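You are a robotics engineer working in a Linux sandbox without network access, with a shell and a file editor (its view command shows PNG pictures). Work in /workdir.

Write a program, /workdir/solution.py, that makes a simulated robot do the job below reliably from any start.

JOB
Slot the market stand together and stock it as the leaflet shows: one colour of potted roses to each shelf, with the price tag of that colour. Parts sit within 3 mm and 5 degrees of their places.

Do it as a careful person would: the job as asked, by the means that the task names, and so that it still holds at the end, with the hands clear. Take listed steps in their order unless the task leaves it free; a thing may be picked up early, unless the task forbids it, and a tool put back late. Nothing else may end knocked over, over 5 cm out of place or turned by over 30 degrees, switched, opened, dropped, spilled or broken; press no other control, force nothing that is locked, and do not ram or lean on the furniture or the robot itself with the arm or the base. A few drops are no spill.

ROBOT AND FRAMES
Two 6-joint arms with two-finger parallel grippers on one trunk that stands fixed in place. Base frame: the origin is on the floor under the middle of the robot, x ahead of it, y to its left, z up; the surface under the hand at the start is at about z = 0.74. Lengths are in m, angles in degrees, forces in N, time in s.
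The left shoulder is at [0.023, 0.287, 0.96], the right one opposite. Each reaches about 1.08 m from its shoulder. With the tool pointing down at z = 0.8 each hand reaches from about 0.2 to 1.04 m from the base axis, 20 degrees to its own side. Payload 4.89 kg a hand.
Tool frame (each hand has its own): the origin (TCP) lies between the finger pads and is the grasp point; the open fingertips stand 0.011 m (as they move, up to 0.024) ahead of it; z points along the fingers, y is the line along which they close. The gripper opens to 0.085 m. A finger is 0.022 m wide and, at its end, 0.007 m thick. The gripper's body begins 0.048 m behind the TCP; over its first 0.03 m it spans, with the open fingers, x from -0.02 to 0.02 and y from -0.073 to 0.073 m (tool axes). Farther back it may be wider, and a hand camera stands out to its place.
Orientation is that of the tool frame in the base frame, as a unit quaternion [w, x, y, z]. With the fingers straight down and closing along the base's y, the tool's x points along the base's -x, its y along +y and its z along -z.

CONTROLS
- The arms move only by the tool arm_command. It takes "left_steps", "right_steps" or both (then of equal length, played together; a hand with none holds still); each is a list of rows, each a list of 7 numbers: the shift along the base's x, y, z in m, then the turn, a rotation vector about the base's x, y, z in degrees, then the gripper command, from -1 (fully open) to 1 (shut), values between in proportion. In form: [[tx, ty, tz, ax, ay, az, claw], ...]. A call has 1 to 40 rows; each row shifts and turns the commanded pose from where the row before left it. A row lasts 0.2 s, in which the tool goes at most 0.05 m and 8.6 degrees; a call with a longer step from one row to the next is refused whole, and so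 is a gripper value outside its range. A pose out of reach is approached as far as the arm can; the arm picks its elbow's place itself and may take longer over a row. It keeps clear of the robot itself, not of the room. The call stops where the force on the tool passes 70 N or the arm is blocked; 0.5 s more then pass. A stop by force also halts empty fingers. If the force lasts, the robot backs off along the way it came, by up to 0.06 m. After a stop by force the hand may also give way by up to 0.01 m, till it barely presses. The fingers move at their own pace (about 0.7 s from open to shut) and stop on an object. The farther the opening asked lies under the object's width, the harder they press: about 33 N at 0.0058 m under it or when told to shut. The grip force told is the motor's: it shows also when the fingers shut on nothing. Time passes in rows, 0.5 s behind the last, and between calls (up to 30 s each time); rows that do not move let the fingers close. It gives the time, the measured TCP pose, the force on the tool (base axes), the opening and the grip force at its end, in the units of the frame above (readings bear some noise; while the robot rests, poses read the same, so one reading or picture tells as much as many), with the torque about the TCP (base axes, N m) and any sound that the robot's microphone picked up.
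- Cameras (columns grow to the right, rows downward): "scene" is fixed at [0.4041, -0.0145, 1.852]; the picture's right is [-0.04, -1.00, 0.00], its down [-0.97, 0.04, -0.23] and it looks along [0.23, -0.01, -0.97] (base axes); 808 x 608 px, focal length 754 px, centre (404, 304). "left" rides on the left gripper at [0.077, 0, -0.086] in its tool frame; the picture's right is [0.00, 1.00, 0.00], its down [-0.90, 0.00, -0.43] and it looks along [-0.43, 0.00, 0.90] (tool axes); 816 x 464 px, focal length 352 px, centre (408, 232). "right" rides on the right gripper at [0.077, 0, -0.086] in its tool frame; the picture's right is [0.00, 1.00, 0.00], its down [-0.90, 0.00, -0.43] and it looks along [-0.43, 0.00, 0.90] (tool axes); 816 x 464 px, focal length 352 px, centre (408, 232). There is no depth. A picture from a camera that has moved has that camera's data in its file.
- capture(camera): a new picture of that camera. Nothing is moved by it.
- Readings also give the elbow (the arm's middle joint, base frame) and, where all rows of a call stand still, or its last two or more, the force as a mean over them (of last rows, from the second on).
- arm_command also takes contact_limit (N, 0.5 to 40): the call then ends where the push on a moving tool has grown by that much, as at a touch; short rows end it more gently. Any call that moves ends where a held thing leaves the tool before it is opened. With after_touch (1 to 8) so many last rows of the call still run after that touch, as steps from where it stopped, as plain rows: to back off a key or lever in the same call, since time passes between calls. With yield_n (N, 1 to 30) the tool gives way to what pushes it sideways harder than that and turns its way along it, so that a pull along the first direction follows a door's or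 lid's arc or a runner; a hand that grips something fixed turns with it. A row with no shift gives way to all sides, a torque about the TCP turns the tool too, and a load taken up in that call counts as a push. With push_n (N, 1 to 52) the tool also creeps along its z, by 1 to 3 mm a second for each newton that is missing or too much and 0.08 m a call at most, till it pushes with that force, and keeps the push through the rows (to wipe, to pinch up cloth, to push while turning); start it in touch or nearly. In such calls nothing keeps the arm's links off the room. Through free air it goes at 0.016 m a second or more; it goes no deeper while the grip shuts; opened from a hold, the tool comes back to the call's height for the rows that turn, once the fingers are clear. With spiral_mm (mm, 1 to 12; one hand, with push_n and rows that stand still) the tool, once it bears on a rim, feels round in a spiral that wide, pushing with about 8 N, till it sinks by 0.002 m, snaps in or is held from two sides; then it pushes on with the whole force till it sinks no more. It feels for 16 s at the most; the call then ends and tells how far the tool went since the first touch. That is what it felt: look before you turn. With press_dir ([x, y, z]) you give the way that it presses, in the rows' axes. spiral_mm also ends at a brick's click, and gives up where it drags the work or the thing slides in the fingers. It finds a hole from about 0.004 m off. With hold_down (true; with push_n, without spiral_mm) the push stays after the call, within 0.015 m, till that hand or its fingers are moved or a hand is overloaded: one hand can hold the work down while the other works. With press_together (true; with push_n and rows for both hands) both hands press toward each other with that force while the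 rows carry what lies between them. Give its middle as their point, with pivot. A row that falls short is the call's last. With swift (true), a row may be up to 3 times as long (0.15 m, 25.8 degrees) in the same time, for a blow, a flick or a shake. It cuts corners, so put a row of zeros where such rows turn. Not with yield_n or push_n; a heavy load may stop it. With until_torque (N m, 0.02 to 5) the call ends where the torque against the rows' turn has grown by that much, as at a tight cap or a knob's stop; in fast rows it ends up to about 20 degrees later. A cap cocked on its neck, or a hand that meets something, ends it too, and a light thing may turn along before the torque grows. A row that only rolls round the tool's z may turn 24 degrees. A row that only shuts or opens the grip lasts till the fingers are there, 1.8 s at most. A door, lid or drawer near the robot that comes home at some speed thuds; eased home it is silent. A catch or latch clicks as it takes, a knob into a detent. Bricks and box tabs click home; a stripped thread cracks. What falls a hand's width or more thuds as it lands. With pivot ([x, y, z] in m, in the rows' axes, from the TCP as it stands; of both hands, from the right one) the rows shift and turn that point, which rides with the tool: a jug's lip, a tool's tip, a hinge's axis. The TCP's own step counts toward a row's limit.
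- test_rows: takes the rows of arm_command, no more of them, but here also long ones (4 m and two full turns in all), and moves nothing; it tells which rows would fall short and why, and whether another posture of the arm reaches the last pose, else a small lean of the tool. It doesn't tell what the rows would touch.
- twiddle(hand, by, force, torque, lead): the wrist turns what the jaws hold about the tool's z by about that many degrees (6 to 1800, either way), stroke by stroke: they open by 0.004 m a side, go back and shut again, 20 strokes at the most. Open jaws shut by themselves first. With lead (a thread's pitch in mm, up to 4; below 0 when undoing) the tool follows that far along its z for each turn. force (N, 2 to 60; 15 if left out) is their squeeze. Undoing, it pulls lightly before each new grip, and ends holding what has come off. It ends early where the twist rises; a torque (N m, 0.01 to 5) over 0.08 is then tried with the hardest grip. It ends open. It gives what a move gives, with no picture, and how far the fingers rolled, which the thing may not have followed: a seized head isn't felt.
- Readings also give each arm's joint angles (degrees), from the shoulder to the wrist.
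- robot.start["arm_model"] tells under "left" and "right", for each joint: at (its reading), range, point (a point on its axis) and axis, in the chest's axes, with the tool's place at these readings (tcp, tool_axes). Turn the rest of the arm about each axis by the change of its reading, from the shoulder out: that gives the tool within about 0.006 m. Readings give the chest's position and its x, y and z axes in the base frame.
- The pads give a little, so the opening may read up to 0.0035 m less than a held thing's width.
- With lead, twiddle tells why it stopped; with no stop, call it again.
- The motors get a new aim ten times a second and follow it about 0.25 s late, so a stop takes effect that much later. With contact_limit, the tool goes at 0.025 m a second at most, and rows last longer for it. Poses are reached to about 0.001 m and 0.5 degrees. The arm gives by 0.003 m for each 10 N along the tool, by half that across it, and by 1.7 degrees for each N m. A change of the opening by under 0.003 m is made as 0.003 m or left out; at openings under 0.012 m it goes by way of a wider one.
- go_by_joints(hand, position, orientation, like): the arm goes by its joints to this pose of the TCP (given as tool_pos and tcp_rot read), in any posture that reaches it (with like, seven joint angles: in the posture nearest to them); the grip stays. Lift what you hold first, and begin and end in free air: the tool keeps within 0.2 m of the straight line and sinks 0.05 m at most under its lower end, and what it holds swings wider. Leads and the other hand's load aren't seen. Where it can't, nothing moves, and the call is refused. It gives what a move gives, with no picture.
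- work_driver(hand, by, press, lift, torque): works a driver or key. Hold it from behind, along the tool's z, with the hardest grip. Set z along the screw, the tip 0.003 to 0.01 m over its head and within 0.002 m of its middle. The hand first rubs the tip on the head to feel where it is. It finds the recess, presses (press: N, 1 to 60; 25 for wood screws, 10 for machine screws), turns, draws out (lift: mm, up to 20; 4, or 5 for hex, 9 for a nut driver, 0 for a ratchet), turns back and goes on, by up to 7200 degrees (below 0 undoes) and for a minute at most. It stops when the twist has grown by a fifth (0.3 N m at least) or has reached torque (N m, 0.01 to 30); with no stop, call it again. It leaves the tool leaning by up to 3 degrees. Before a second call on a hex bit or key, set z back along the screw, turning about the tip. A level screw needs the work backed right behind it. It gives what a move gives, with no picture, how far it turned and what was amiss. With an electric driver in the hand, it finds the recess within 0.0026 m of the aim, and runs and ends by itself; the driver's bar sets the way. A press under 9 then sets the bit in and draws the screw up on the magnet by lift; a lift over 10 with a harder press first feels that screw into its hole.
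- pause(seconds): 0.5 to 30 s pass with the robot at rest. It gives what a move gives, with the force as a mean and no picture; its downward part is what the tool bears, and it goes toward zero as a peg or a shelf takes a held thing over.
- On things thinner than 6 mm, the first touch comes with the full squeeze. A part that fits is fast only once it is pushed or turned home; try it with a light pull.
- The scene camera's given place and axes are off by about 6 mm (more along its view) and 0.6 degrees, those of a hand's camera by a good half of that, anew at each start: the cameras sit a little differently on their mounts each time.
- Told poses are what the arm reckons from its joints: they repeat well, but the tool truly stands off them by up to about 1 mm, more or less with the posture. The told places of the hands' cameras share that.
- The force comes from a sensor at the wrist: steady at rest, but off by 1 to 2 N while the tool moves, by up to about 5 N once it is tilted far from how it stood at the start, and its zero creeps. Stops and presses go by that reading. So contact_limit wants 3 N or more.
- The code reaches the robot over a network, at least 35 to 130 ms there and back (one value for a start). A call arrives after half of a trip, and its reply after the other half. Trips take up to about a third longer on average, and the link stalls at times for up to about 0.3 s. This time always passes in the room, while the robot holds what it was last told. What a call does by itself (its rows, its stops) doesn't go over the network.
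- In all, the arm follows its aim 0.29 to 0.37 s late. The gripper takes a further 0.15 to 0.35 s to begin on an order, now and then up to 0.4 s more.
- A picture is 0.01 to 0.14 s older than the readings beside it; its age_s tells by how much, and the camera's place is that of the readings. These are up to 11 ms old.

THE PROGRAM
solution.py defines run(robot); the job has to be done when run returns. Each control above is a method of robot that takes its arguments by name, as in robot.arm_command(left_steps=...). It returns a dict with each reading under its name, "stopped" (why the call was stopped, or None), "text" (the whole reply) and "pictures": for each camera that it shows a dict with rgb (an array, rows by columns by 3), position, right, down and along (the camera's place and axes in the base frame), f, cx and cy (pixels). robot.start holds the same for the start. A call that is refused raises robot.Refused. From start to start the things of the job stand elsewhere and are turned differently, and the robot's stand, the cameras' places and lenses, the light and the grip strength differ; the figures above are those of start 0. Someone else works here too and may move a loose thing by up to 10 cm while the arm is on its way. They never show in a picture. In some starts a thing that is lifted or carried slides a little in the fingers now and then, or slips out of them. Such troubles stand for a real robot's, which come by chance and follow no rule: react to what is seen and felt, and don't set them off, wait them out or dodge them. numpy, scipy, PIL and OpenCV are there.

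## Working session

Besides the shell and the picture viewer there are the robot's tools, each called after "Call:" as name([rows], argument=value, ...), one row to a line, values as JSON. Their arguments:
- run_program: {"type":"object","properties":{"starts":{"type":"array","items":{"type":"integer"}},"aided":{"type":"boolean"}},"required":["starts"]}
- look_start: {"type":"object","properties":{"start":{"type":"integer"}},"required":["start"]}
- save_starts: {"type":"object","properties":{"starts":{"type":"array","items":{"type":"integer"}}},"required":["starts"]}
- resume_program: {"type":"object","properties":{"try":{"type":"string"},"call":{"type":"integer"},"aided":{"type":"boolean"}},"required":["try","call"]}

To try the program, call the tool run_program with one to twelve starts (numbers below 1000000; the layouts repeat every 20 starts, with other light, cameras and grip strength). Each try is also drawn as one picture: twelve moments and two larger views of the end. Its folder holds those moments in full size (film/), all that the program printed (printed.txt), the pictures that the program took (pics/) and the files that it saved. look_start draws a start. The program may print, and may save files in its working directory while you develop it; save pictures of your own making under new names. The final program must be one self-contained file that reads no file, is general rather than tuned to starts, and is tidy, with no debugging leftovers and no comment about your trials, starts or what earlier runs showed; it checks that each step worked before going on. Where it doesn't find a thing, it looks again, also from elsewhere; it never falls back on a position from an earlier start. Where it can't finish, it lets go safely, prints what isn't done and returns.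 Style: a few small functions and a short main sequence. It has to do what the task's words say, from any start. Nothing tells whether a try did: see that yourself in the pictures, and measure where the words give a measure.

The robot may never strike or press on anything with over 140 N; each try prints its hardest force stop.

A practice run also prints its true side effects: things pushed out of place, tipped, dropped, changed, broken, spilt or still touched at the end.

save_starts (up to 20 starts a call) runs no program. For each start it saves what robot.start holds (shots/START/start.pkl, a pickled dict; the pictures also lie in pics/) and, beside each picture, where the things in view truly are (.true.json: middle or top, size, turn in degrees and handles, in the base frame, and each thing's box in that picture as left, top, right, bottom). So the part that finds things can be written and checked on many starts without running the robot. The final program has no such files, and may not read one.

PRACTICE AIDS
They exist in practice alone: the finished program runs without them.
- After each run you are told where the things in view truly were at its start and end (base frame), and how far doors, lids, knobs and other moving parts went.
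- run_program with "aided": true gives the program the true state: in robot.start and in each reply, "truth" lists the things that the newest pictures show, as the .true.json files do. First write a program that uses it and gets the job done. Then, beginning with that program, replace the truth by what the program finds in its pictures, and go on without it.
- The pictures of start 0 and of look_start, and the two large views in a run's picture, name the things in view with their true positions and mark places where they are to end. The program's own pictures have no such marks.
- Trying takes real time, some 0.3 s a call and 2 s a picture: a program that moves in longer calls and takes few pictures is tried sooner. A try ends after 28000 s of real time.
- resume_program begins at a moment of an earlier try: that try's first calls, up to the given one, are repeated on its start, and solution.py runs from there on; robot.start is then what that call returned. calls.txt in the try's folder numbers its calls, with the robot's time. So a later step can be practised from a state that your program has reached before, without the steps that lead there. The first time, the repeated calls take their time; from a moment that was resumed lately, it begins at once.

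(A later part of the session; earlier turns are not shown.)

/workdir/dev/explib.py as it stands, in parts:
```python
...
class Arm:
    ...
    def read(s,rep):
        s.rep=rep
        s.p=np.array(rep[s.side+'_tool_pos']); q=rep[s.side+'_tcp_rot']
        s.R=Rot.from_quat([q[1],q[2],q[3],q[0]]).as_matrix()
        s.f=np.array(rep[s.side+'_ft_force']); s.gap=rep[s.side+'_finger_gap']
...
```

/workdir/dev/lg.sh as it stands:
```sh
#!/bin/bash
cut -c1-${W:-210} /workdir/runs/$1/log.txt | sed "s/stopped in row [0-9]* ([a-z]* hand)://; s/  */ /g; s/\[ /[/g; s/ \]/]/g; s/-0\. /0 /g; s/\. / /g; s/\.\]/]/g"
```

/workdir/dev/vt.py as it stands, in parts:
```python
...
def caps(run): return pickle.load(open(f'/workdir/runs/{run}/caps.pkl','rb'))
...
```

View /workdir/dev/v.png

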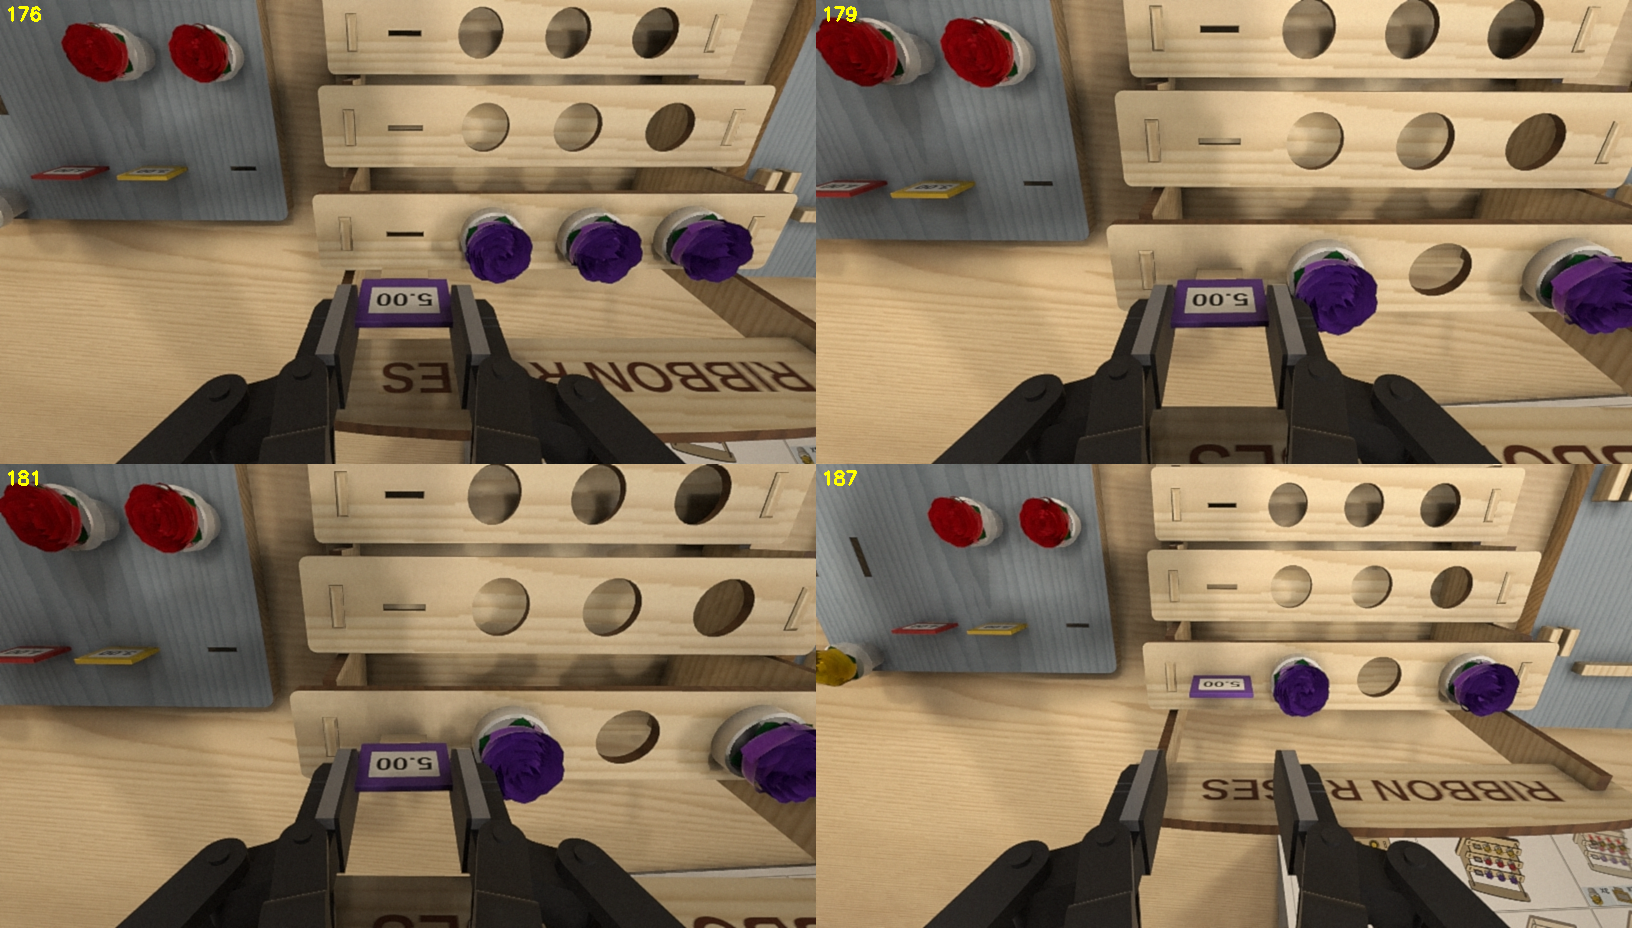

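```bash
cd /workdir && ls runs/017_start6 | head -40; ls runs/017_start6/film; cat runs/017_start6/printed.txt; sed -n 172,186p runs/017_start6/calls.txt | cut -c1-250; python3 - <<'E'
exec(open('/workdir/dev/vt.py').read())
for c in caps('017_start6'):
    if c['n'] in (158,170,176,179,181,187,193) and c['truth']:
        tr=c['truth']
        tr=tr if isinstance(tr,list) else tr
        print(c['n'],[(t['name'],t['centre']) for t in (tr if isinstance(tr,list) else tr['things']) if 'purple' in t['name'] or 'shelf' in t['name']])
E
```

```text
calls.txt
caps.pkl
film
film.png
log.txt
pics
printed.txt
solution.py
state_109.pkl
state_121.pkl
state_133.pkl
state_146.pkl
state_158.pkl
state_170.pkl
state_187.pkl
state_199.pkl
state_211.pkl
state_223.pkl
state_240.pkl
state_252.pkl
state_264.pkl
state_276.pkl
state_293.pkl
state_304.pkl
state_430.pkl
state_56.pkl
state_68.pkl
state_82.pkl
state_95.pkl
00_0s.png
01_23s.png
02_74s.png
03_105s.png
04_153s.png
05_196s.png
06_283s.png
07_355s.png
08_490s.png
09_594s.png
10_717s.png
11_775s.png
purple rose: it is not to be seen
purple rose: it is not to be seen
purple rose: it is not to be seen
purple rose: it is not to be seen
purple rose: it is not to be seen
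not done: purple rose
172 360.8 s capture
173 364.6 s arm_command
174 366.5 s arm_command
175 368.9 s arm_command
176 369.1 s capture
177 371.8 s arm_command
178 373.4 s arm_command
179 373.5 s capture
180 375.5 s arm_command
181 375.6 s capture
182 376.9 s arm_command
183 377.0 s capture
184 378.4 s arm_command
185 379.9 s arm_command
186 381.0 s arm_command
158 [('stand shelf', [0.611, -0.028, 0.787]), ('stand shelf', [0.66, -0.023, 0.823]), ('stand shelf', [0.71, -0.018, 0.859])]
170 [('stand shelf', [0.611, -0.028, 0.787]), ('stand shelf', [0.66, -0.023, 0.823]), ('stand shelf', [0.71, -0.018, 0.859])]
176 [('stand shelf', [0.611, -0.028, 0.787]), ('stand shelf', [0.66, -0.023, 0.823]), ('stand shelf', [0.71, -0.018, 0.859])]
179 [('stand shelf', [0.611, -0.029, 0.787]), ('stand shelf', [0.661, -0.023, 0.823]), ('stand shelf', [0.71, -0.018, 0.859])]
181 [('stand shelf', [0.611, -0.029, 0.787]), ('stand shelf', [0.661, -0.023, 0.823]), ('stand shelf', [0.71, -0.018, 0.859])]
187 [('stand shelf', [0.611, -0.029, 0.787]), ('stand shelf', [0.661, -0.023, 0.823]), ('stand shelf', [0.71, -0.018, 0.859])]
193 [('stand shelf', [0.611, -0.029, 0.787]), ('stand shelf', [0.661, -0.023, 0.823]), ('stand shelf', [0.71, -0.018, 0.859])]
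```

```bash
cd /workdir && ls runs/017_start6/*.png runs/017_start6/*.txt runs/017_start6/*.json 2>/dev/null; W=200 dev/lg.sh 014_start0 | awk -F'[][ ]' '$2>=430 && $2<=470' | cut -c1-170
```

```text
runs/017_start6/calls.txt
runs/017_start6/film.png
runs/017_start6/log.txt
runs/017_start6/printed.txt
[430 669] r 1 e [-0.2 -2.2 8.9 0.2 0 -0.4] F [0.5 0.8 3.6] M [0.09 0.27 -0.02] gap 35.9 
[431 670] r 1 e [0.8 -1.7 8.8 0 0 -0.4] F [0.8 0.5 3.2] M [0.1 0.3 -0.04] gap 35.9 
[432 670] r 1 e [2.2 -1 8.1 -0.1 0 -0.3] F [1.3 -1.7 4] M [0.04 0.22 -0.01] gap 35.9 
[433 671] r 1 e [3.6 -0.5 7.6 0 -0.1 -0.3] F [2 -1.8 3.2] M [0.15 0.08 -0.02] gap 35.9 
[434 672] r 1 e [2.4 1 7.7 -0.2 0 -0.3] F [1.8 -2.3 3.3] M [0.06 0.19 0] gap 35.9 
[435 673] r 1 e [0.6 2.8 7.7 0 -0.1 -0.3] F [2.2 -2.2 2.4] M [0.09 0.21 -0.01] gap 35.9 
[436 674] r 1 e [-1 3.3 7.9 0 -0.3 -0.3] F [2.8 -1.1 2.3] M [0.11 0.17 -0.02] gap 35.9 
[437 675] r 1 e [-3.7 2.1 8 0.1 -0.2 -0.3] F [3.1 0 2.7] M [0.14 0.21 -0.02] gap 35.9 
[438 676] r 1 e [-4.1 0.6 8.1 0.2 -0.1 -0.3] F [1.8 0.4 3] M [0.24 0.2 -0.04] gap 35.9 
[439 677] r 1 e [-3.8 -2 8.2 0.1 0 -0.3] F [1 0.5 3.9] M [0.23 0.31 -0.07] gap 35.9 
[440 678] r 1 e [-2.1 -3.8 8.1 0.1 0 -0.3] F [0.9 1 3.1] M [0.12 0.33 -0.03] gap 35.9 
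[441 678] r 1 e [0.7 -3.9 7.3 0.1 0 -0.3] F [0.1 -0.6 1.4] M [0.17 0.17 -0.05] gap 35.9 
[442 680] r 5 {'contact_limit': 4} e [1.1 -3.7 6.6 0.1 -0.1 -0.3] F [1.3 -0.6 -0.1] M [0.09 0.19 -0.01] gap 35.9 TOUCH
[443 680] r 1 e [0.8 -3.5 6.3 -0.2 0.3 0.2] F [1.8 -1.2 3.8] M [0.13 0.27 -0.02] gap 35.9 
[444 681] r 1 e [2.2 -3.3 5.6 -0.1 0.3 0.2] F [1.1 -0.6 3.6] M [0.13 0.18 -0.03] gap 35.9 
[445 682] r 1 e [1.5 -2 5.5 -0.2 0.3 0.2] F [1.6 -1.2 2.4] M [0.2 0.15 -0.03] gap 35.9 
[446 683] r 1 e [0.8 -2 5.8 -0.2 0.2 0.2] F [2.1 -1 2] M [0.09 0.11 -0.01] gap 35.9 
[447 684] r 1 e [-0.4 -2.8 5.8 0 0.2 0.2] F [1.9 -0.3 2.1] M [0.2 0.12 -0.02] gap 35.9 
[448 685] r 1 e [0.3 -3.8 5.6 0 0.4 0] F [0.6 0.1 2.1] M [0.22 0.2 -0.08] gap 35.9 
[449 686] r 1 e [0.8 -3.8 5 -0.1 0.3 0] F [0.8 0.4 2.2] M [0.09 0.23 -0.04] gap 35.9 
[450 687] r 4 {'contact_limit': 4} e [1.5 -4 4.1 -0.1 0.3 0] F [1.4 -0.4 0] M [0.06 0.19 -0.02] gap 35.9 TOUCH
[451 688] r 1 e [1.5 -4.2 3.8 0 -0.3 0] F [1.5 0.9 2.2] M [0.11 0.19 -0.03] gap 35.9 
[452 689] r 1 e [2.5 -4 3 0 -0.3 0] F [1.2 -0.5 2.8] M [0.17 0.18 -0.04] gap 35.9 
[453 690] r 1 e [2.5 -3.9 2.9 0 -0.1 0] F [0.5 -0.9 2.1] M [0.12 0.11 -0.02] gap 35.9 
[454 691] r 1 e [1.7 -3.8 2.8 0 -0.3 0] F [2.2 -1.3 2.6] M [0.17 0.12 -0.02] gap 35.9 
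[455 692] r 1 e [0.6 -3.8 2.7 -0.1 -0.3 0.2] F [1.6 -1.1 2.7] M [0.13 0.09 -0.01] gap 35.9 heard: thud
[456 692] r 1 e [1.3 -4.7 2.7 0 -0.1 0] F [0.4 0.8 2.5] M [0.06 0.17 -0.03] gap 35.9 
[457 693] r 1 e [2.3 -5.9 2.6 0 0 0] F [1.3 -0.6 0.2] M [0.08 0.22 -0.01] gap 35.9 
[458 695] r 3 {'contact_limit': 4} e [2.6 -5.6 1.8 0 -0.1 0] F [1.5 -0.8 -0.3] M [0.1 0.21 -0.03] gap 35.9 TOUCH
[458 695] inserted [2.58 -5.59 1.79 -0.02 -0.14 0.04]
[459 696] r 1 [656.4 -110 839.3] F [1.6 -0.7 -0.3] M [0.1 0.25 -0.03] gap 42.2 
[462 698] capture right #80 gap 42.2
[462 698] fit stand 1 q=0.72 d [0.41 -0.69 0.84 0.01 -0.08 -0.08] at [691.3 -15.9 758.8 -76.9] 
[462 698] fit TAG 1 q=0.00 d [0 -0.01 -0.01 0 0 -0] at [648.5 -106 790.8 -76.9] 
[462 698] TROUBLE in check it does not sit in its place
[464 700] capture right #81 gap 42.2
[466 702] capture right #82 gap 42.2
[468 704] capture right #83 gap 42.2
[470 707] capture right #84 gap 42.2
[470 707] stock 4 0s {'yellow rose': [], 'red rose': [], 'purple rose': [], 'yellow tag': []} LACKS ['yellow tag']
```

View /workdir/runs/017_start6/film.png

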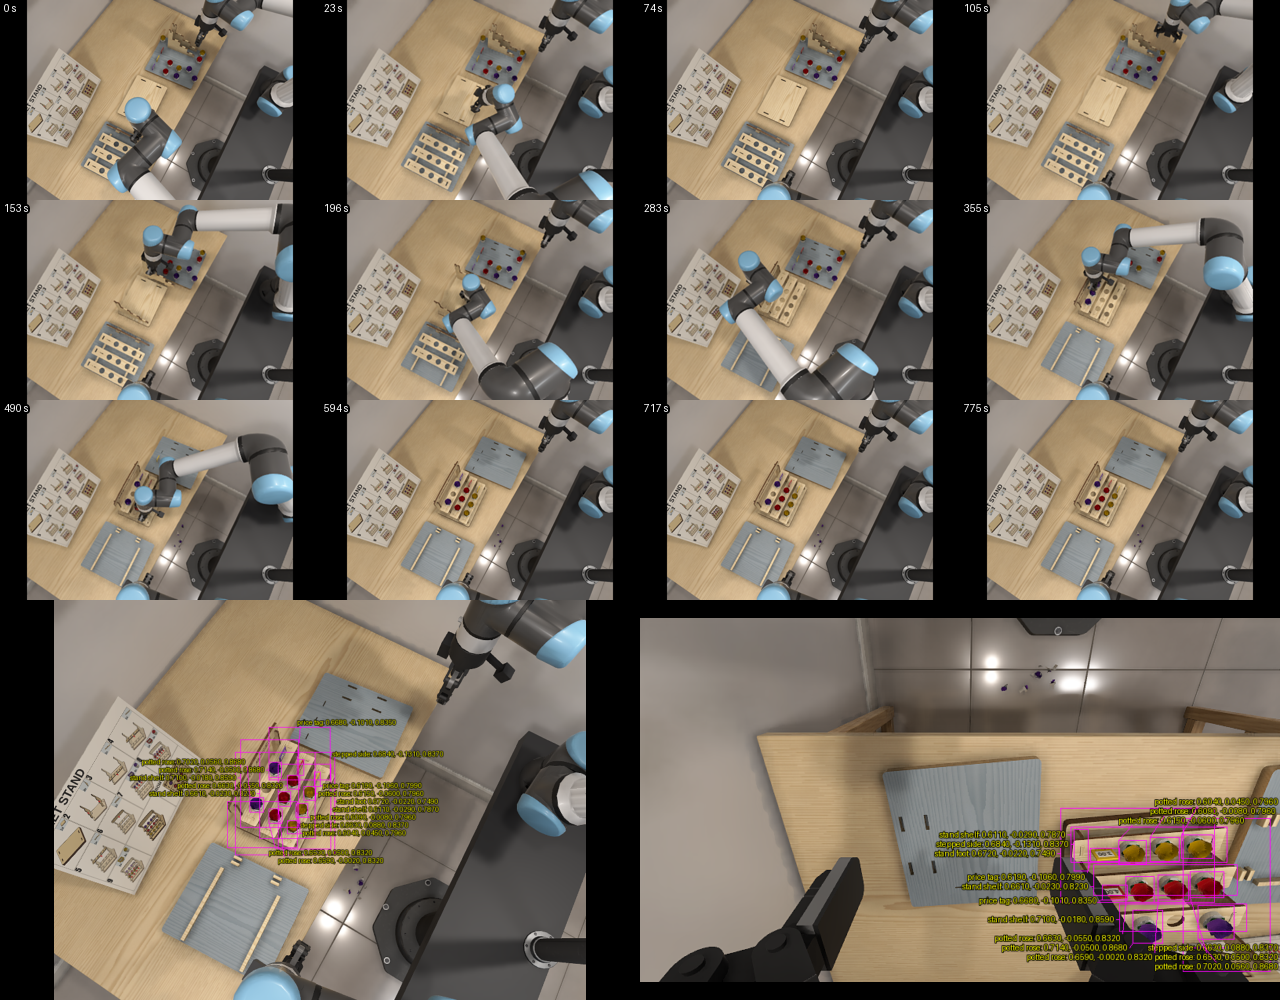

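```bash
cd /workdir && W=200 dev/lg.sh 014_start0 | grep -n "=====\|capture" | awk -F'[][ ]' '$2>=300' | cut -c1-80 | head -60; ls runs/014_start0/film; ls runs/014_start0/pics | tail -3
```

```text
327:[300 460] capture left #33 gap 20.0
328:[302 463] capture left #34 gap 20.0
330:[304 466] capture left #35 gap 20.0
333:[304 466] ===== red rose [-74 -12 50]
335:[307 473] capture right #52 gap 42.2
339:[311 480] capture right #53 gap 31.4
346:[318 491] capture right #54 gap 42.5
349:[318 491] ===== red rose [-21 -12 50]
351:[320 495] capture right #55 gap 42.5
355:[324 502] capture right #56 gap 31.4
362:[331 514] capture right #57 gap 41.4
365:[331 514] ===== red rose [32 -12 50]
367:[333 518] capture right #58 gap 41.4
371:[337 526] capture right #59 gap 31.8
378:[344 538] capture right #60 gap 42.2
381:[344 538] ===== red tag [78 -12 68]
383:[346 541] capture right #61 gap 42.2
387:[350 549] capture right #62 gap 35.9
396:[357 560] capture right #63 gap 42.2
399:[357 560] ===== yellow rose [-74 -62 14]
401:[359 562] capture right #64 gap 42.2
404:[361 564] capture right #65 gap 42.2
405:[363 566] capture right #66 gap 42.2
406:[365 568] capture right #67 gap 42.2
407:[367 571] capture right #68 gap 42.2
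410:[369 574] capture right #69 gap 42.2
414:[373 581] capture right #70 gap 31.4
421:[380 593] capture right #71 gap 41.4
424:[380 593] ===== yellow rose [-21 -62 14]
426:[382 596] capture right #72 gap 41.4
430:[386 604] capture right #73 gap 31.4
437:[393 616] capture right #74 gap 42.9
440:[393 616] ===== yellow rose [32 -62 14]
442:[395 619] capture right #75 gap 42.5
446:[399 626] capture right #76 gap 31.8
453:[406 638] capture right #77 gap 41.4
456:[406 638] ===== yellow tag [78 -62 32]
458:[408 641] capture right #78 gap 41.4
462:[412 649] capture right #79 gap 35.9
514:[462 698] capture right #80 gap 42.2
518:[464 700] capture right #81 gap 42.2
519:[466 702] capture right #82 gap 42.2
520:[468 704] capture right #83 gap 42.2
521:[470 707] capture right #84 gap 42.2
523:[472 710] capture right #85 gap 42.2
524:[474 712] capture right #86 gap 42.2
525:[476 715] capture right #87 gap 42.2
527:[479 720] capture left #36 gap 20.0
528:[481 722] capture left #37 gap 20.0
529:[483 724] capture left #38 gap 20.0
530:[485 727] capture left #39 gap 20.0
532:[487 730] capture left #40 gap 20.0
535:[490 735] capture right #88 gap 42.2
536:[492 737] capture right #89 gap 42.2
537:[494 739] capture right #90 gap 42.2
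538:[496 742] capture right #91 gap 42.2
540:[498 745] capture right #92 gap 42.2
541:[500 747] capture right #93 gap 42.2
542:[502 750] capture right #94 gap 42.2
544:[505 756] capture left #41 gap 20.0
00_0s.png
01_29s.png
02_84s.png
03_112s.png
04_144s.png
05_208s.png
06_258s.png
07_358s.png
08_446s.png
09_550s.png
10_754s.png
11_806s.png
586_left.png
588_left.json
588_left.png
```

View /workdir/runs/014_start0/film.png

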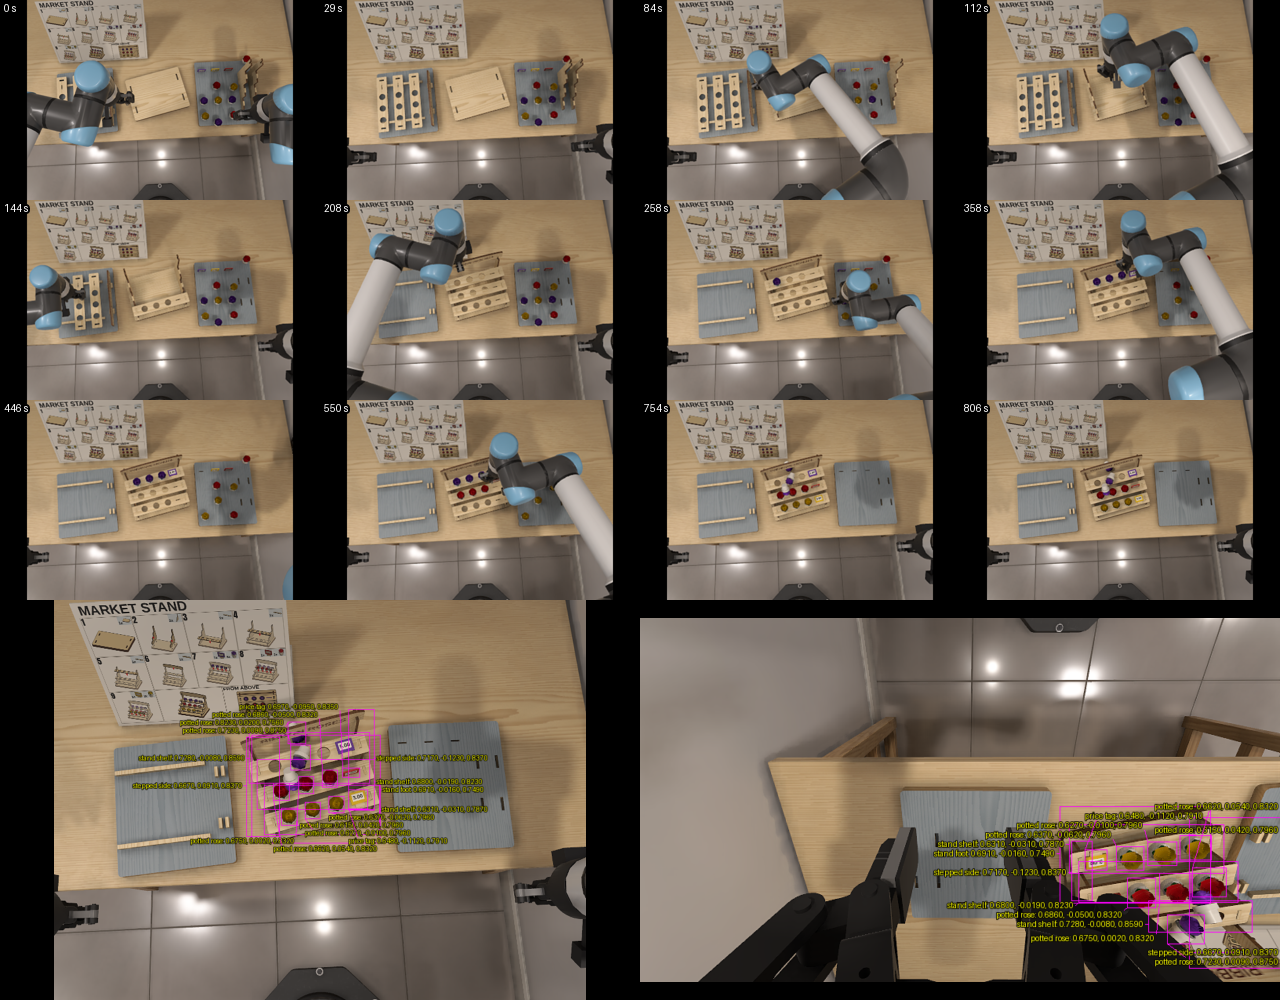

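```bash
cd /workdir && cp solution.py /tmp/solution_017.py
python3 - <<'E'
exec(open('/workdir/dev/vt.py').read())
for c in caps('017_start6'):
    if c['n'] in (146,158,170,176,179,181) and c['truth']:
        tr=c['truth']
        tr=tr if isinstance(tr,list) else tr['things']
        print(c['n'],[{k:v for k,v in t.items() if k not in('box','name','size')} for t in tr if 'rose' in t['name'] and t['centre'][2]>0.85])
E
cat > solution.py <<'E'
import numpy as np, cv2
C=1-2*0.030/0.085
def roses(robot):
    rep=robot.capture(camera='right'); im=np.asarray(rep['pictures']['right']['rgb'],float)
    m=((im[...,2]-im[...,1])/(im.max(2)+8)>0.48).astype(np.uint8)
    tr=rep.get('truth') or []
    tr=tr if isinstance(tr,list) else tr['things']
    return int(m[:,470:].sum()),[t['centre'] for t in tr if 'rose' in t['name'] and t['centre'][2]>0.85]
def go(robot,rows,**o):
    r=robot.arm_command(right_steps=[[x*1e-3,y*1e-3,z*1e-3,0,0,0,C] for x,y,z in rows],**o)
    heard=[l for l in r['text'].split('\n') if 'heard' in l]
    print(np.round(np.array(r['right_tool_pos'])*1e3,1),r['right_ft_force'],(r['stopped'] or '')[:30],*heard)
    return r
def run(robot):
    print(roses(robot))
    r=go(robot,[(0,0,-2.29)]*7+[(0,0,0)],contact_limit=4)
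    print(roses(robot))
    for k in range(12):
        go(robot,[(0,0,2),(0,0,0),(1.2*(-1)**k*(1+(k>0)),0,0),(0,0,0),(0,0,-2),(0,0,-1.5),(0,0,0),(0,0,1.5)])
        if k%4==3: print(roses(robot))
E
```

```text
146 [{'centre': [0.702, 0.055, 0.868], 'yaw': -177.0, 'tilt': 0, 'foot_top_z': [0.844, 0.892]}]
158 [{'centre': [0.702, 0.055, 0.868], 'yaw': -177.0, 'tilt': 0, 'foot_top_z': [0.844, 0.892]}]
170 [{'centre': [0.714, -0.05, 0.868], 'yaw': -44.0, 'tilt': 0, 'foot_top_z': [0.844, 0.892]}, {'centre': [0.702, 0.055, 0.868], 'yaw': -177.0, 'tilt': 0, 'foot_top_z': [0.844, 0.892]}]
176 [{'centre': [0.714, -0.05, 0.868], 'yaw': -44.0, 'tilt': 0, 'foot_top_z': [0.844, 0.892]}, {'centre': [0.702, 0.055, 0.868], 'yaw': -177.0, 'tilt': 0, 'foot_top_z': [0.844, 0.892]}]
179 [{'centre': [0.714, -0.05, 0.868], 'yaw': -34.0, 'tilt': 0, 'foot_top_z': [0.844, 0.892]}, {'centre': [0.702, 0.056, 0.868], 'yaw': 146.0, 'tilt': 0, 'foot_top_z': [0.844, 0.892]}]
181 [{'centre': [0.714, -0.05, 0.868], 'yaw': -34.0, 'tilt': 0, 'foot_top_z': [0.844, 0.892]}, {'centre': [0.702, 0.056, 0.868], 'yaw': 146.0, 'tilt': 0, 'foot_top_z': [0.844, 0.892]}]
```

Call:
resume_program(try="017_start6", call=177, aided=true)

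```text
start 6: the program ran to its end; ended at 401 s after 18 calls; force stops 0; side effects: ds tag purple is still touched; picture: runs/018_start6/film.png
truly, at the start (base frame, m): stand foot middle [0.672, -0.022, 0.749], turned -84.0 degrees; stepped side middle [0.635, -0.404, 0.837], turned -85.0 degrees; stepped side middle [0.639, -0.449, 0.837], turned -85.0 degrees; stand shelf middle [0.615, 0.404, 0.773], turned 5.0 degrees; potted rose middle [0.514, -0.448, 0.782], turned -77.0 degrees; potted rose middle [0.586, -0.285, 0.782], turned 90.0 degrees; potted rose middle [0.769, -0.417, 0.782], turned 116.0 degrees; price tag middle [0.729, -0.287, 0.767], turned -85.0 degrees; stand shelf middle [0.621, 0.331, 0.773], turned 5.0 degrees; potted rose middle [0.509, -0.398, 0.782], turned -80.0 degrees; potted rose middle [0.642, -0.228, 0.782], turned -85.0 degrees; potted rose middle [0.648, -0.29, 0.782], turned -85.0 degrees; price tag middle [0.734, -0.349, 0.767], turned -85.0 degrees; stand shelf middle [0.627, 0.259, 0.773], turned 5.0 degrees; potted rose middle [0.574, -0.234, 0.782], turned -85.0 degrees; potted rose middle [0.477, -0.273, 0.782], turned 178.0 degrees
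truly, at the end (base frame, m): stand foot middle [0.673, -0.022, 0.749], turned -84.0 degrees; stepped side middle [0.685, -0.131, 0.837], turned -84.0 degrees; stepped side middle [0.662, 0.088, 0.837], turned -84.0 degrees; stand shelf middle [0.611, -0.028, 0.787], turned -84.0 degrees; potted rose middle [0.514, -0.448, 0.782], turned -77.0 degrees; potted rose middle [0.586, -0.285, 0.782], turned 90.0 degrees; price tag middle [0.729, -0.287, 0.767], turned -85.0 degrees; stand shelf middle [0.66, -0.023, 0.823], turned -84.0 degrees; potted rose middle [0.509, -0.398, 0.782], turned -80.0 degrees; potted rose middle [0.642, -0.228, 0.782], turned -85.0 degrees; potted rose middle [0.648, -0.29, 0.782], turned -85.0 degrees; price tag middle [0.734, -0.349, 0.767], turned -85.0 degrees; stand shelf middle [0.71, -0.018, 0.859], turned -84.0 degrees; potted rose middle [0.714, -0.05, 0.868], turned -44.0 degrees; potted rose middle [0.703, 0.055, 0.868], turned -177.0 degrees; potted rose middle [0.709, 0.002, 0.868], turned -177.0 degrees
(13401, [[0.714, -0.05, 0.868], [0.702, 0.055, 0.868]])
[718.  -95.3 911.1] [-1.0, 0.4, -1.4] stopped in row 4 (right hand):
(13600, [[0.714, -0.05, 0.868], [0.702, 0.055, 0.868]])
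[718.9 -95.2 911.6] [-0.9, 0.5, 1.4] 
[716.7 -95.5 911.6] [-0.1, -0.3, 1.6] 
[718.8 -95.1 911.5] [-1.0, 0.3, -0.4] 
[716.6 -95.4 911.8] [-0.2, -0.4, 1.8] 
(13474, [[0.714, -0.05, 0.868], [0.703, 0.055, 0.868]])
[718.8 -95.5 911.2] [-0.1, 0.0, -0.3] 
[716.4 -95.8 911.8] [-0.3, -0.7, 1.5] 
[718.6 -95.5 911.3] [0.2, -0.1, -0.6] 
[716.4 -95.2 911.9] [0.0, 0.4, 1.8] 
(13467, [[0.714, -0.05, 0.868], [0.703, 0.055, 0.868]])
[718.9 -95.3 911.4] [-0.5, 0.4, -0.5] 
[716.8 -95.6 911.9] [0.1, 0.1, 1.7] 
[718.6 -95.2 911.4] [-0.2, 0.3, -0.9] 
[716.4 -95.5 911.8] [0.6, 0.4, 1.1] 
(13456, [[0.714, -0.05, 0.868], [0.703, 0.055, 0.868]])
```

```bash
cd /workdir && cp /tmp/solution_017.py solution.py
W=150 dev/lg.sh 017_start21 | awk -F'[][ ]' '$2>=168 && $2<=236' | grep -v capture | cut -c1-150
```

```text
[168 342] r 1 [618.1 -254.3 793.2] F [-1 -1.1 0.3] gap 31.5 
[170 346] stand 1 q0.76 [0.06 0.3 0]
[171 349] r 9 CL5 e [0.3 0.1 23.5 -0.1 -0.2 -0.1] F [-0.7 -0.9 -0.4] gap 31.5 
[172 351] r 8 CL4 e [0.1 0 7.7 -0.2 -0.1 -0.1] F [-0.5 -0.6 0.5] gap 31.5 
[172 351] inserted purple rose calls 2 [0.1 0 7.7 -0.2 -0.1 -0.1] early 6.3
[173 352] r 1 [720.5 95.3 886.9] F [-0.5 -0.8 0.4] gap 42.3 
[176 355] stand 1 q0.76 [-0.12 -0.09 -0.02]
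[176 355] confirm purple rose [0.1 -0.2]
[176 355] over_seat purple rose [0.1 -0.2 0 0 0 -0] miss 0.2
[176 355] ===== purple rose [32 38 86]
[176 355] plan 1.8 right at [720 -310 758 0] grasp [0 -4 34 16 -16 89] tool [717 -313 792 9 -18 53]
[178 361] confirm purple rose [0.4 1.6]
[179 365] r 15 CL5 [717.9 -311.1 793.3] F [-1.7 0.5 -0.1] gap 42.3 
[180 366] r 1 [717.9 -311.2 793.3] F [-2 0.2 -0.1] gap 31.5 
[182 371] stand 1 q0.79 [0.28 -0.56 -0]
[183 374] r 9 CL5 e [0.5 0.3 24.2 0 0 -0.3] F [-0.9 0.4 0.8] gap 31.5 
[184 376] r 7 CL4 e [-0.1 0.3 10.5 0 0 -0.3] F [-0.6 0 0.8] gap 31.5 
[184 376] inserted purple rose calls 2 [-0.1 0.3 10.5 0 0 -0.3] early 8.7
[185 377] r 1 [773.4 99.7 889.9] F [-0.5 0.1 0.7] gap 42.3 
[188 380] stand 1 q0.82 [-0.03 0.32 0.01]
[188 380] confirm purple rose [-0.5 -0.3]
[188 380] over_seat purple rose [-0.6 -0.3 0 0 0 -0] miss 0.6
[188 380] ===== purple tag [78 38 104]
[188 380] plan 5.1 right at [859 -180 758 -85] grasp [0 -10 40 24 -24 88] tool [848 -181 798 1 -30 5]
[190 384] confirm purple tag q0.93 [0.3 1.1 0 0 0 -0.4]
[191 388] r 15 CL5 [849.6 -180.3 800.5] F [-2.5 0.8 -1.4] gap 42.3 
[192 390] r 1 [849.7 -180.5 800.5] F [-2.3 0.7 -1.6] gap 36.0 
[194 396] in_hand purple tag [-1 0 -0.3 0 -0.9 -0.2]
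[194 396] stand 1 q0.72 [-0.31 0.11 -0.02]
[195 398] r 9 CL5 e [1.4 0 15.8 -0.1 -0.2 0.2] F [-1.1 0.9 0.8] gap 36.0 
[196 400] r 6 CL4 e [1.4 0.4 10.3 -0.1 -0.2 0.2] F [-0.9 0.7 1.9] gap 36.0 TOUCH
[197 400] in_hand purple tag [0.8 0.1 -0.9 0 2.1 0.1]
[198 402] r 6 e [0.3 0.6 10.2 0.1 -0.2 0.1] F [-0.8 1.4 4] gap 36.0 
[199 402] in_hand purple tag [1.3 0.1 -1.3 0 2.9 0.1]
[200 404] r 6 e [0.9 0.7 9.6 0.1 -0.2 0.3] F [-1.4 0.8 4.4] gap 36.0 
[201 404] in_hand purple tag [2 0 -2.1 0 5.1 0]
[201 404] TROUBLE in insert it has shifted in the fingers None
[203 406] in_hand purple tag [2.3 0.1 -2.4 0 5.9 0.1]
[203 406] stand 1 q0.74 [0.2 -0.13 -0.01]
[204 409] r 9 CL5 e [0 -0.3 13.8 0.2 -0.2 0.1] F [-1.1 1.5 0.7] gap 36.0 
[205 410] r 5 CL4 e [0.1 -0.1 10.4 0.2 -0.2 0.1] F [-0.6 0.9 0.9] gap 36.0 TOUCH
[206 410] in_hand purple tag [0.6 0.1 -0.7 0 1.3 0.1]
[207 412] r 6 e [0.4 0.1 10.2 0.4 0.2 0.2] F [-0.7 1.3 4.2] gap 36.0 
[208 412] in_hand purple tag [0.9 0 -1 0 2.4 -0]
[209 414] r 6 e [1.2 0.3 10.1 0.4 0.2 0.2] F [-1 2.2 3.6] gap 36.0 
[210 414] in_hand purple tag [1.7 -0.1 -2 0 4.8 -0.2]
[210 414] TROUBLE in insert it has shifted in the fingers None
[212 417] in_hand purple tag [1.9 -0.1 -2.4 0 5.5 -0.2]
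[212 417] stand 1 q0.72 [-0.17 -0.09 -0.04]
[213 420] r 9 CL5 e [0.1 0.2 14.3 -0.2 -0.1 -0.3] F [-1.1 0.7 0.2] gap 36.0 
[214 421] r 4 CL4 e [-0.2 0.5 10.4 -0.2 -0.1 -0.3] F [-1.5 1.3 0.3] gap 36.0 TOUCH
[215 421] in_hand purple tag [0.8 0 -1.2 0 2.8 0]
[216 423] r 6 e [0.2 0.1 10 0.4 -0.2 0.3] F [-1.6 1.8 4.8] gap 36.0 
[217 423] in_hand purple tag [0.9 0.1 -1.4 0 3 0.1]
[218 425] r 6 e [1.6 0.2 9.8 0.4 -0.1 0.2] F [-1.2 1.7 3.3] gap 36.0 
[219 425] in_hand purple tag [0.9 0 -1.7 0 3.9 -0]
[220 427] r 6 e [0.4 1.5 9.1 0.4 -0.1 0.2] F [-0.9 1.9 3.4] gap 36.0 
[221 427] in_hand purple tag [1.2 0 -2.2 0 4.8 -0]
[221 427] TROUBLE in insert it has shifted in the fingers None
[223 430] in_hand purple tag [2.1 0 -3.9 0 5.7 -0]
[223 430] stand 1 q0.78 [-0.03 -0.1 -0.06]
[224 433] r 10 CL5 e [-0.1 0.1 13.9 0.2 -0.2 0.1] F [-0.8 1.6 0.8] gap 36.0 
[225 434] r 4 CL4 e [0.1 0.1 10.5 0.4 -0.3 0.2] F [-0.8 2.6 4] gap 36.0 
[226 434] in_hand purple tag [0.8 0.1 -1 0 3.1 0.1]
[227 436] r 4 e [0.3 0.8 9.9 0.3 -0.3 0.2] F [-0.9 2.1 3.8] gap 36.0 
[228 436] in_hand purple tag [0.3 0.1 -0.8 0 2.1 0.1]
[228 436] inserted purple tag calls 5 [0.3 0.8 9.9 0.3 -0.3 0.2] early 8.7
[229 438] r 1 [819.8 97.9 905.3] F [-0.1 1.3 1] gap 41.1 
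[232 440] stand 1 q0.74 [0.32 0.36 0.06]
[232 440] over_seat purple tag None
[232 440] TROUBLE in check it does not sit in its place [818 109 876]
[232 440] RECOVER [818 109 876]
[234 447] r 1 [706.7 110.6 1011.4] F [-0.5 -0.7 -0.6] gap 85.2 
```

```bash
cd /workdir && for r in runs/017_*; do echo -n "$(basename $r): "; awk '/===== .* tag/{t=$4; getline; g=$0; sub(/.*grasp/,"",g); sub(/tool.*/,"",g); gsub(/[ .]+/," ",g); printf "%s %s", substr(t,1,1), g} /inserted .* tag/{printf "n%s | ", $7}' $r/log.txt; echo; done; cat dev/t14.py
```

```text
017_start0: p  [-0 -0 39 0 -0 90 ] n7 | r  [-0 -0 39 0 -0 90 ] n7 | y  [-0 -0 39 0 -0 90 ] n5 | 
017_start10: p  [-0 -0 39 0 -0 90 ] n7 | r  [-0 -0 39 0 -0 90 ] n3 | y  [-0 -0 39 0 -0 90 ] n3 | 
017_start13: p  [ -0 -10 40 24 -24 88 ] n3 | n7 | r  [-0 -0 39 0 -0 90 ] n3 | y  [-0 -0 39 0 -0 90 ] n19 | 
017_start16: p  [ -0 -10 40 24 -24 88 ] n3 | r  [-0 -0 39 0 -0 90 ] n3 | y  [-0 -0 39 0 -0 90 ] n7 | 
017_start21: p  [ -0 -10 40 24 -24 88 ] n5 | r  [ -0 -10 40 24 -24 88 ] n3 | y  [-0 -0 39 0 -0 90 ] n3 | p [380 705] plan inf
017_start28: p  [ -0 -5 42 12 -12 89 ] n3 | r  [-0 -0 39 0 -0 90 ] n3 | y  [-0 -0 39 0 -0 90 ] n3 | 
017_start3: p  [-0 -0 39 0 -0 90 ] n5 | r  [-0 -0 39 0 -0 90 ] n3 | y  [-0 -0 39 0 -0 90 ] y [272 546] plan inf
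017_start37: p  [-0 -0 39 0 -0 90 ] n7 | r  [-0 -0 39 0 -0 90 ] n7 | y  [-0 -0 39 0 -0 90 ] n3 | 
017_start38: p [172 413] plan infn7 | r  [-0 -0 39 0 -0 90 ] n11 | y  [-0 -0 39 0 -0 90 ] n3 | 
017_start6: p  [-0 -0 39 0 -0 90 ] n7 | r  [-0 -0 39 0 -0 90 ] n7 | y  [-0 -0 39 0 -0 90 ] n7 | 
017_start7: p  [-0 -0 39 0 -0 90 ] n3 | r  [-0 -0 39 0 -0 90 ] n3 | y  [-0 -0 39 0 -0 90 ] n7 | 
017_start9: p  [-0 -0 39 0 -0 90 ] n3 | r  [-0 -0 39 0 -0 90 ] n7 | y  [-0 -0 39 0 -0 90 ] n3 | 
"""offline plan feasibility over layouts"""
exec(open('/workdir/dev/vt.py').read())
def layout(s):
    room=Room(FakeRobot(s)); th=truth(s)
    P=lambda t,z:shift(*t['centre'][:2],z)@turn('z',t['yaw'])
    get=lambda n:[t for t in th if t['name']==n]
    foot=P(get('stand foot')[0],TRAY); toward=room.right.chain.points[0]-foot[:3,3]
    room.stand=foot@turn('z',180*(foot[:3,1]@toward>0))
    sides=sorted([P(t,TRAY) for t in get('stepped side')],key=lambda T:-T[1,3])
    if len(sides)==1: sides.append(sides[0]@at(45))
    room.loose[SIDE_BOARD]=sides
    sh=sorted([P(t,TRAY+.012) for t in get('stand shelf')],key=lambda T:T[1,3])
    while len(sh)<3: sh.append(sh[-1]@at(0,72.5))
    room.loose[SHELF_BOARD]=sh
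    room.loose[SIGN_BOARD]=[at_height(sh[0]@at(0,-68.5),TRAY)]
    tags=sorted([P(t,TRAY) for t in get('price tag')],key=lambda T:T[1,3])
    while len(tags)<3: tags.append(tags[-1]@at(62*np.sign(tags[-1][1,0])))
    for c,T in zip(('red','yellow','purple'),tags): room.loose[TAGS[c]]=[T]
    roses=[]
    for t in get('potted rose'):
        if t['tilt']>45: T=shift(*t['centre'][:2],0)@turn('z',t['yaw'])@resting(ROSE,turn('x',90),TABLE)
        else: T=shift(*t['centre'][:2],t['foot_top_z'][0])
        roses.append(T)
    while len(roses)<9: roses.append(roses[0]@at(0,0,0)) if False else None; break
    rng=np.random.default_rng(s); rng.shuffle(roses)
    for i,T in enumerate(roses): room.loose[ROSES[COLOURS[i%3]]].append(T)
    sc=mkview(f'/workdir/shots/{s}/pics/000_scene.png',None); room.right.bound=max(table_end(sc,-1),.575,-sides[1][1,3]+.22)+.005; room.left.bound=max(table_end(sc,1),sh[2][1,3]+.21)+.005
    return room
if __name__=='__main__':
  def pick(room,kind,ch):
    room.forget(kind,middle(kind.shape,ch.pose),MM)
    if on_tray(ch.pose) and kind.shape is ROSE: room.vacant[ROSE].append(shift(*ch.pose[:3,3]))
    if on_tray(ch.pose) and kind.shape is SIDE: room.vacant[TAG]+=[ch.pose@at(0,y,0,spin=90) for y in FOOT_SLOT_Y]; room.vacant[ROSE].append(shift(*ch.pose[:3, 3] + 0.022 * unit(room.stand[:3, 3] - ch.pose[:3, 3])))
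    ch.hand.load=kind; out.append('%s%s%.0f'%(kind.name[0]+kind.name.split()[-1][0],ch.hand.name[0].upper(),ch.cost)+('*' if ch.pose[2,2]<.9 else '')); return ch.hand
  def lay_down(room,hand,goal): room.loose[hand.load].append(goal); out.append('->'+('up' if goal[2,2]>.9 else 'ly'))
  Room.seek=lambda *a:None
  for s in map(int,sys.argv[1:]):
    room=layout(s); out=[]; tm=0
    for kind,place in FRAME+STOCK:
        t=time.time()
        try: fetch(room,kind,room.stand@place)
        except Trouble as e: out.append(kind.name+':'+str(e)[-5:])
        tm=max(tm,time.time()-t)
        room.built.append((kind,place))
    print(s,'yaw %.0f'%heading(room.stand),' '.join(out),'maxT %.1f'%tm,flush=True)
```

```bash
cd /workdir && cat dev/t16.py; python3 dev/t16.py 017_start21 194 197 201 206 221 228
```

```text
exec(open('/workdir/dev/vt.py').read())
run=sys.argv[1]
ims=[]
for n in map(int,sys.argv[2:]):
    v=cap(run,n)
    ims.append(label(cv2.resize(v.rgb[60:400,180:640].clip(0,255).astype(np.uint8),None,fx=1.8,fy=1.8,interpolation=cv2.INTER_CUBIC),n))
show(ims)
```

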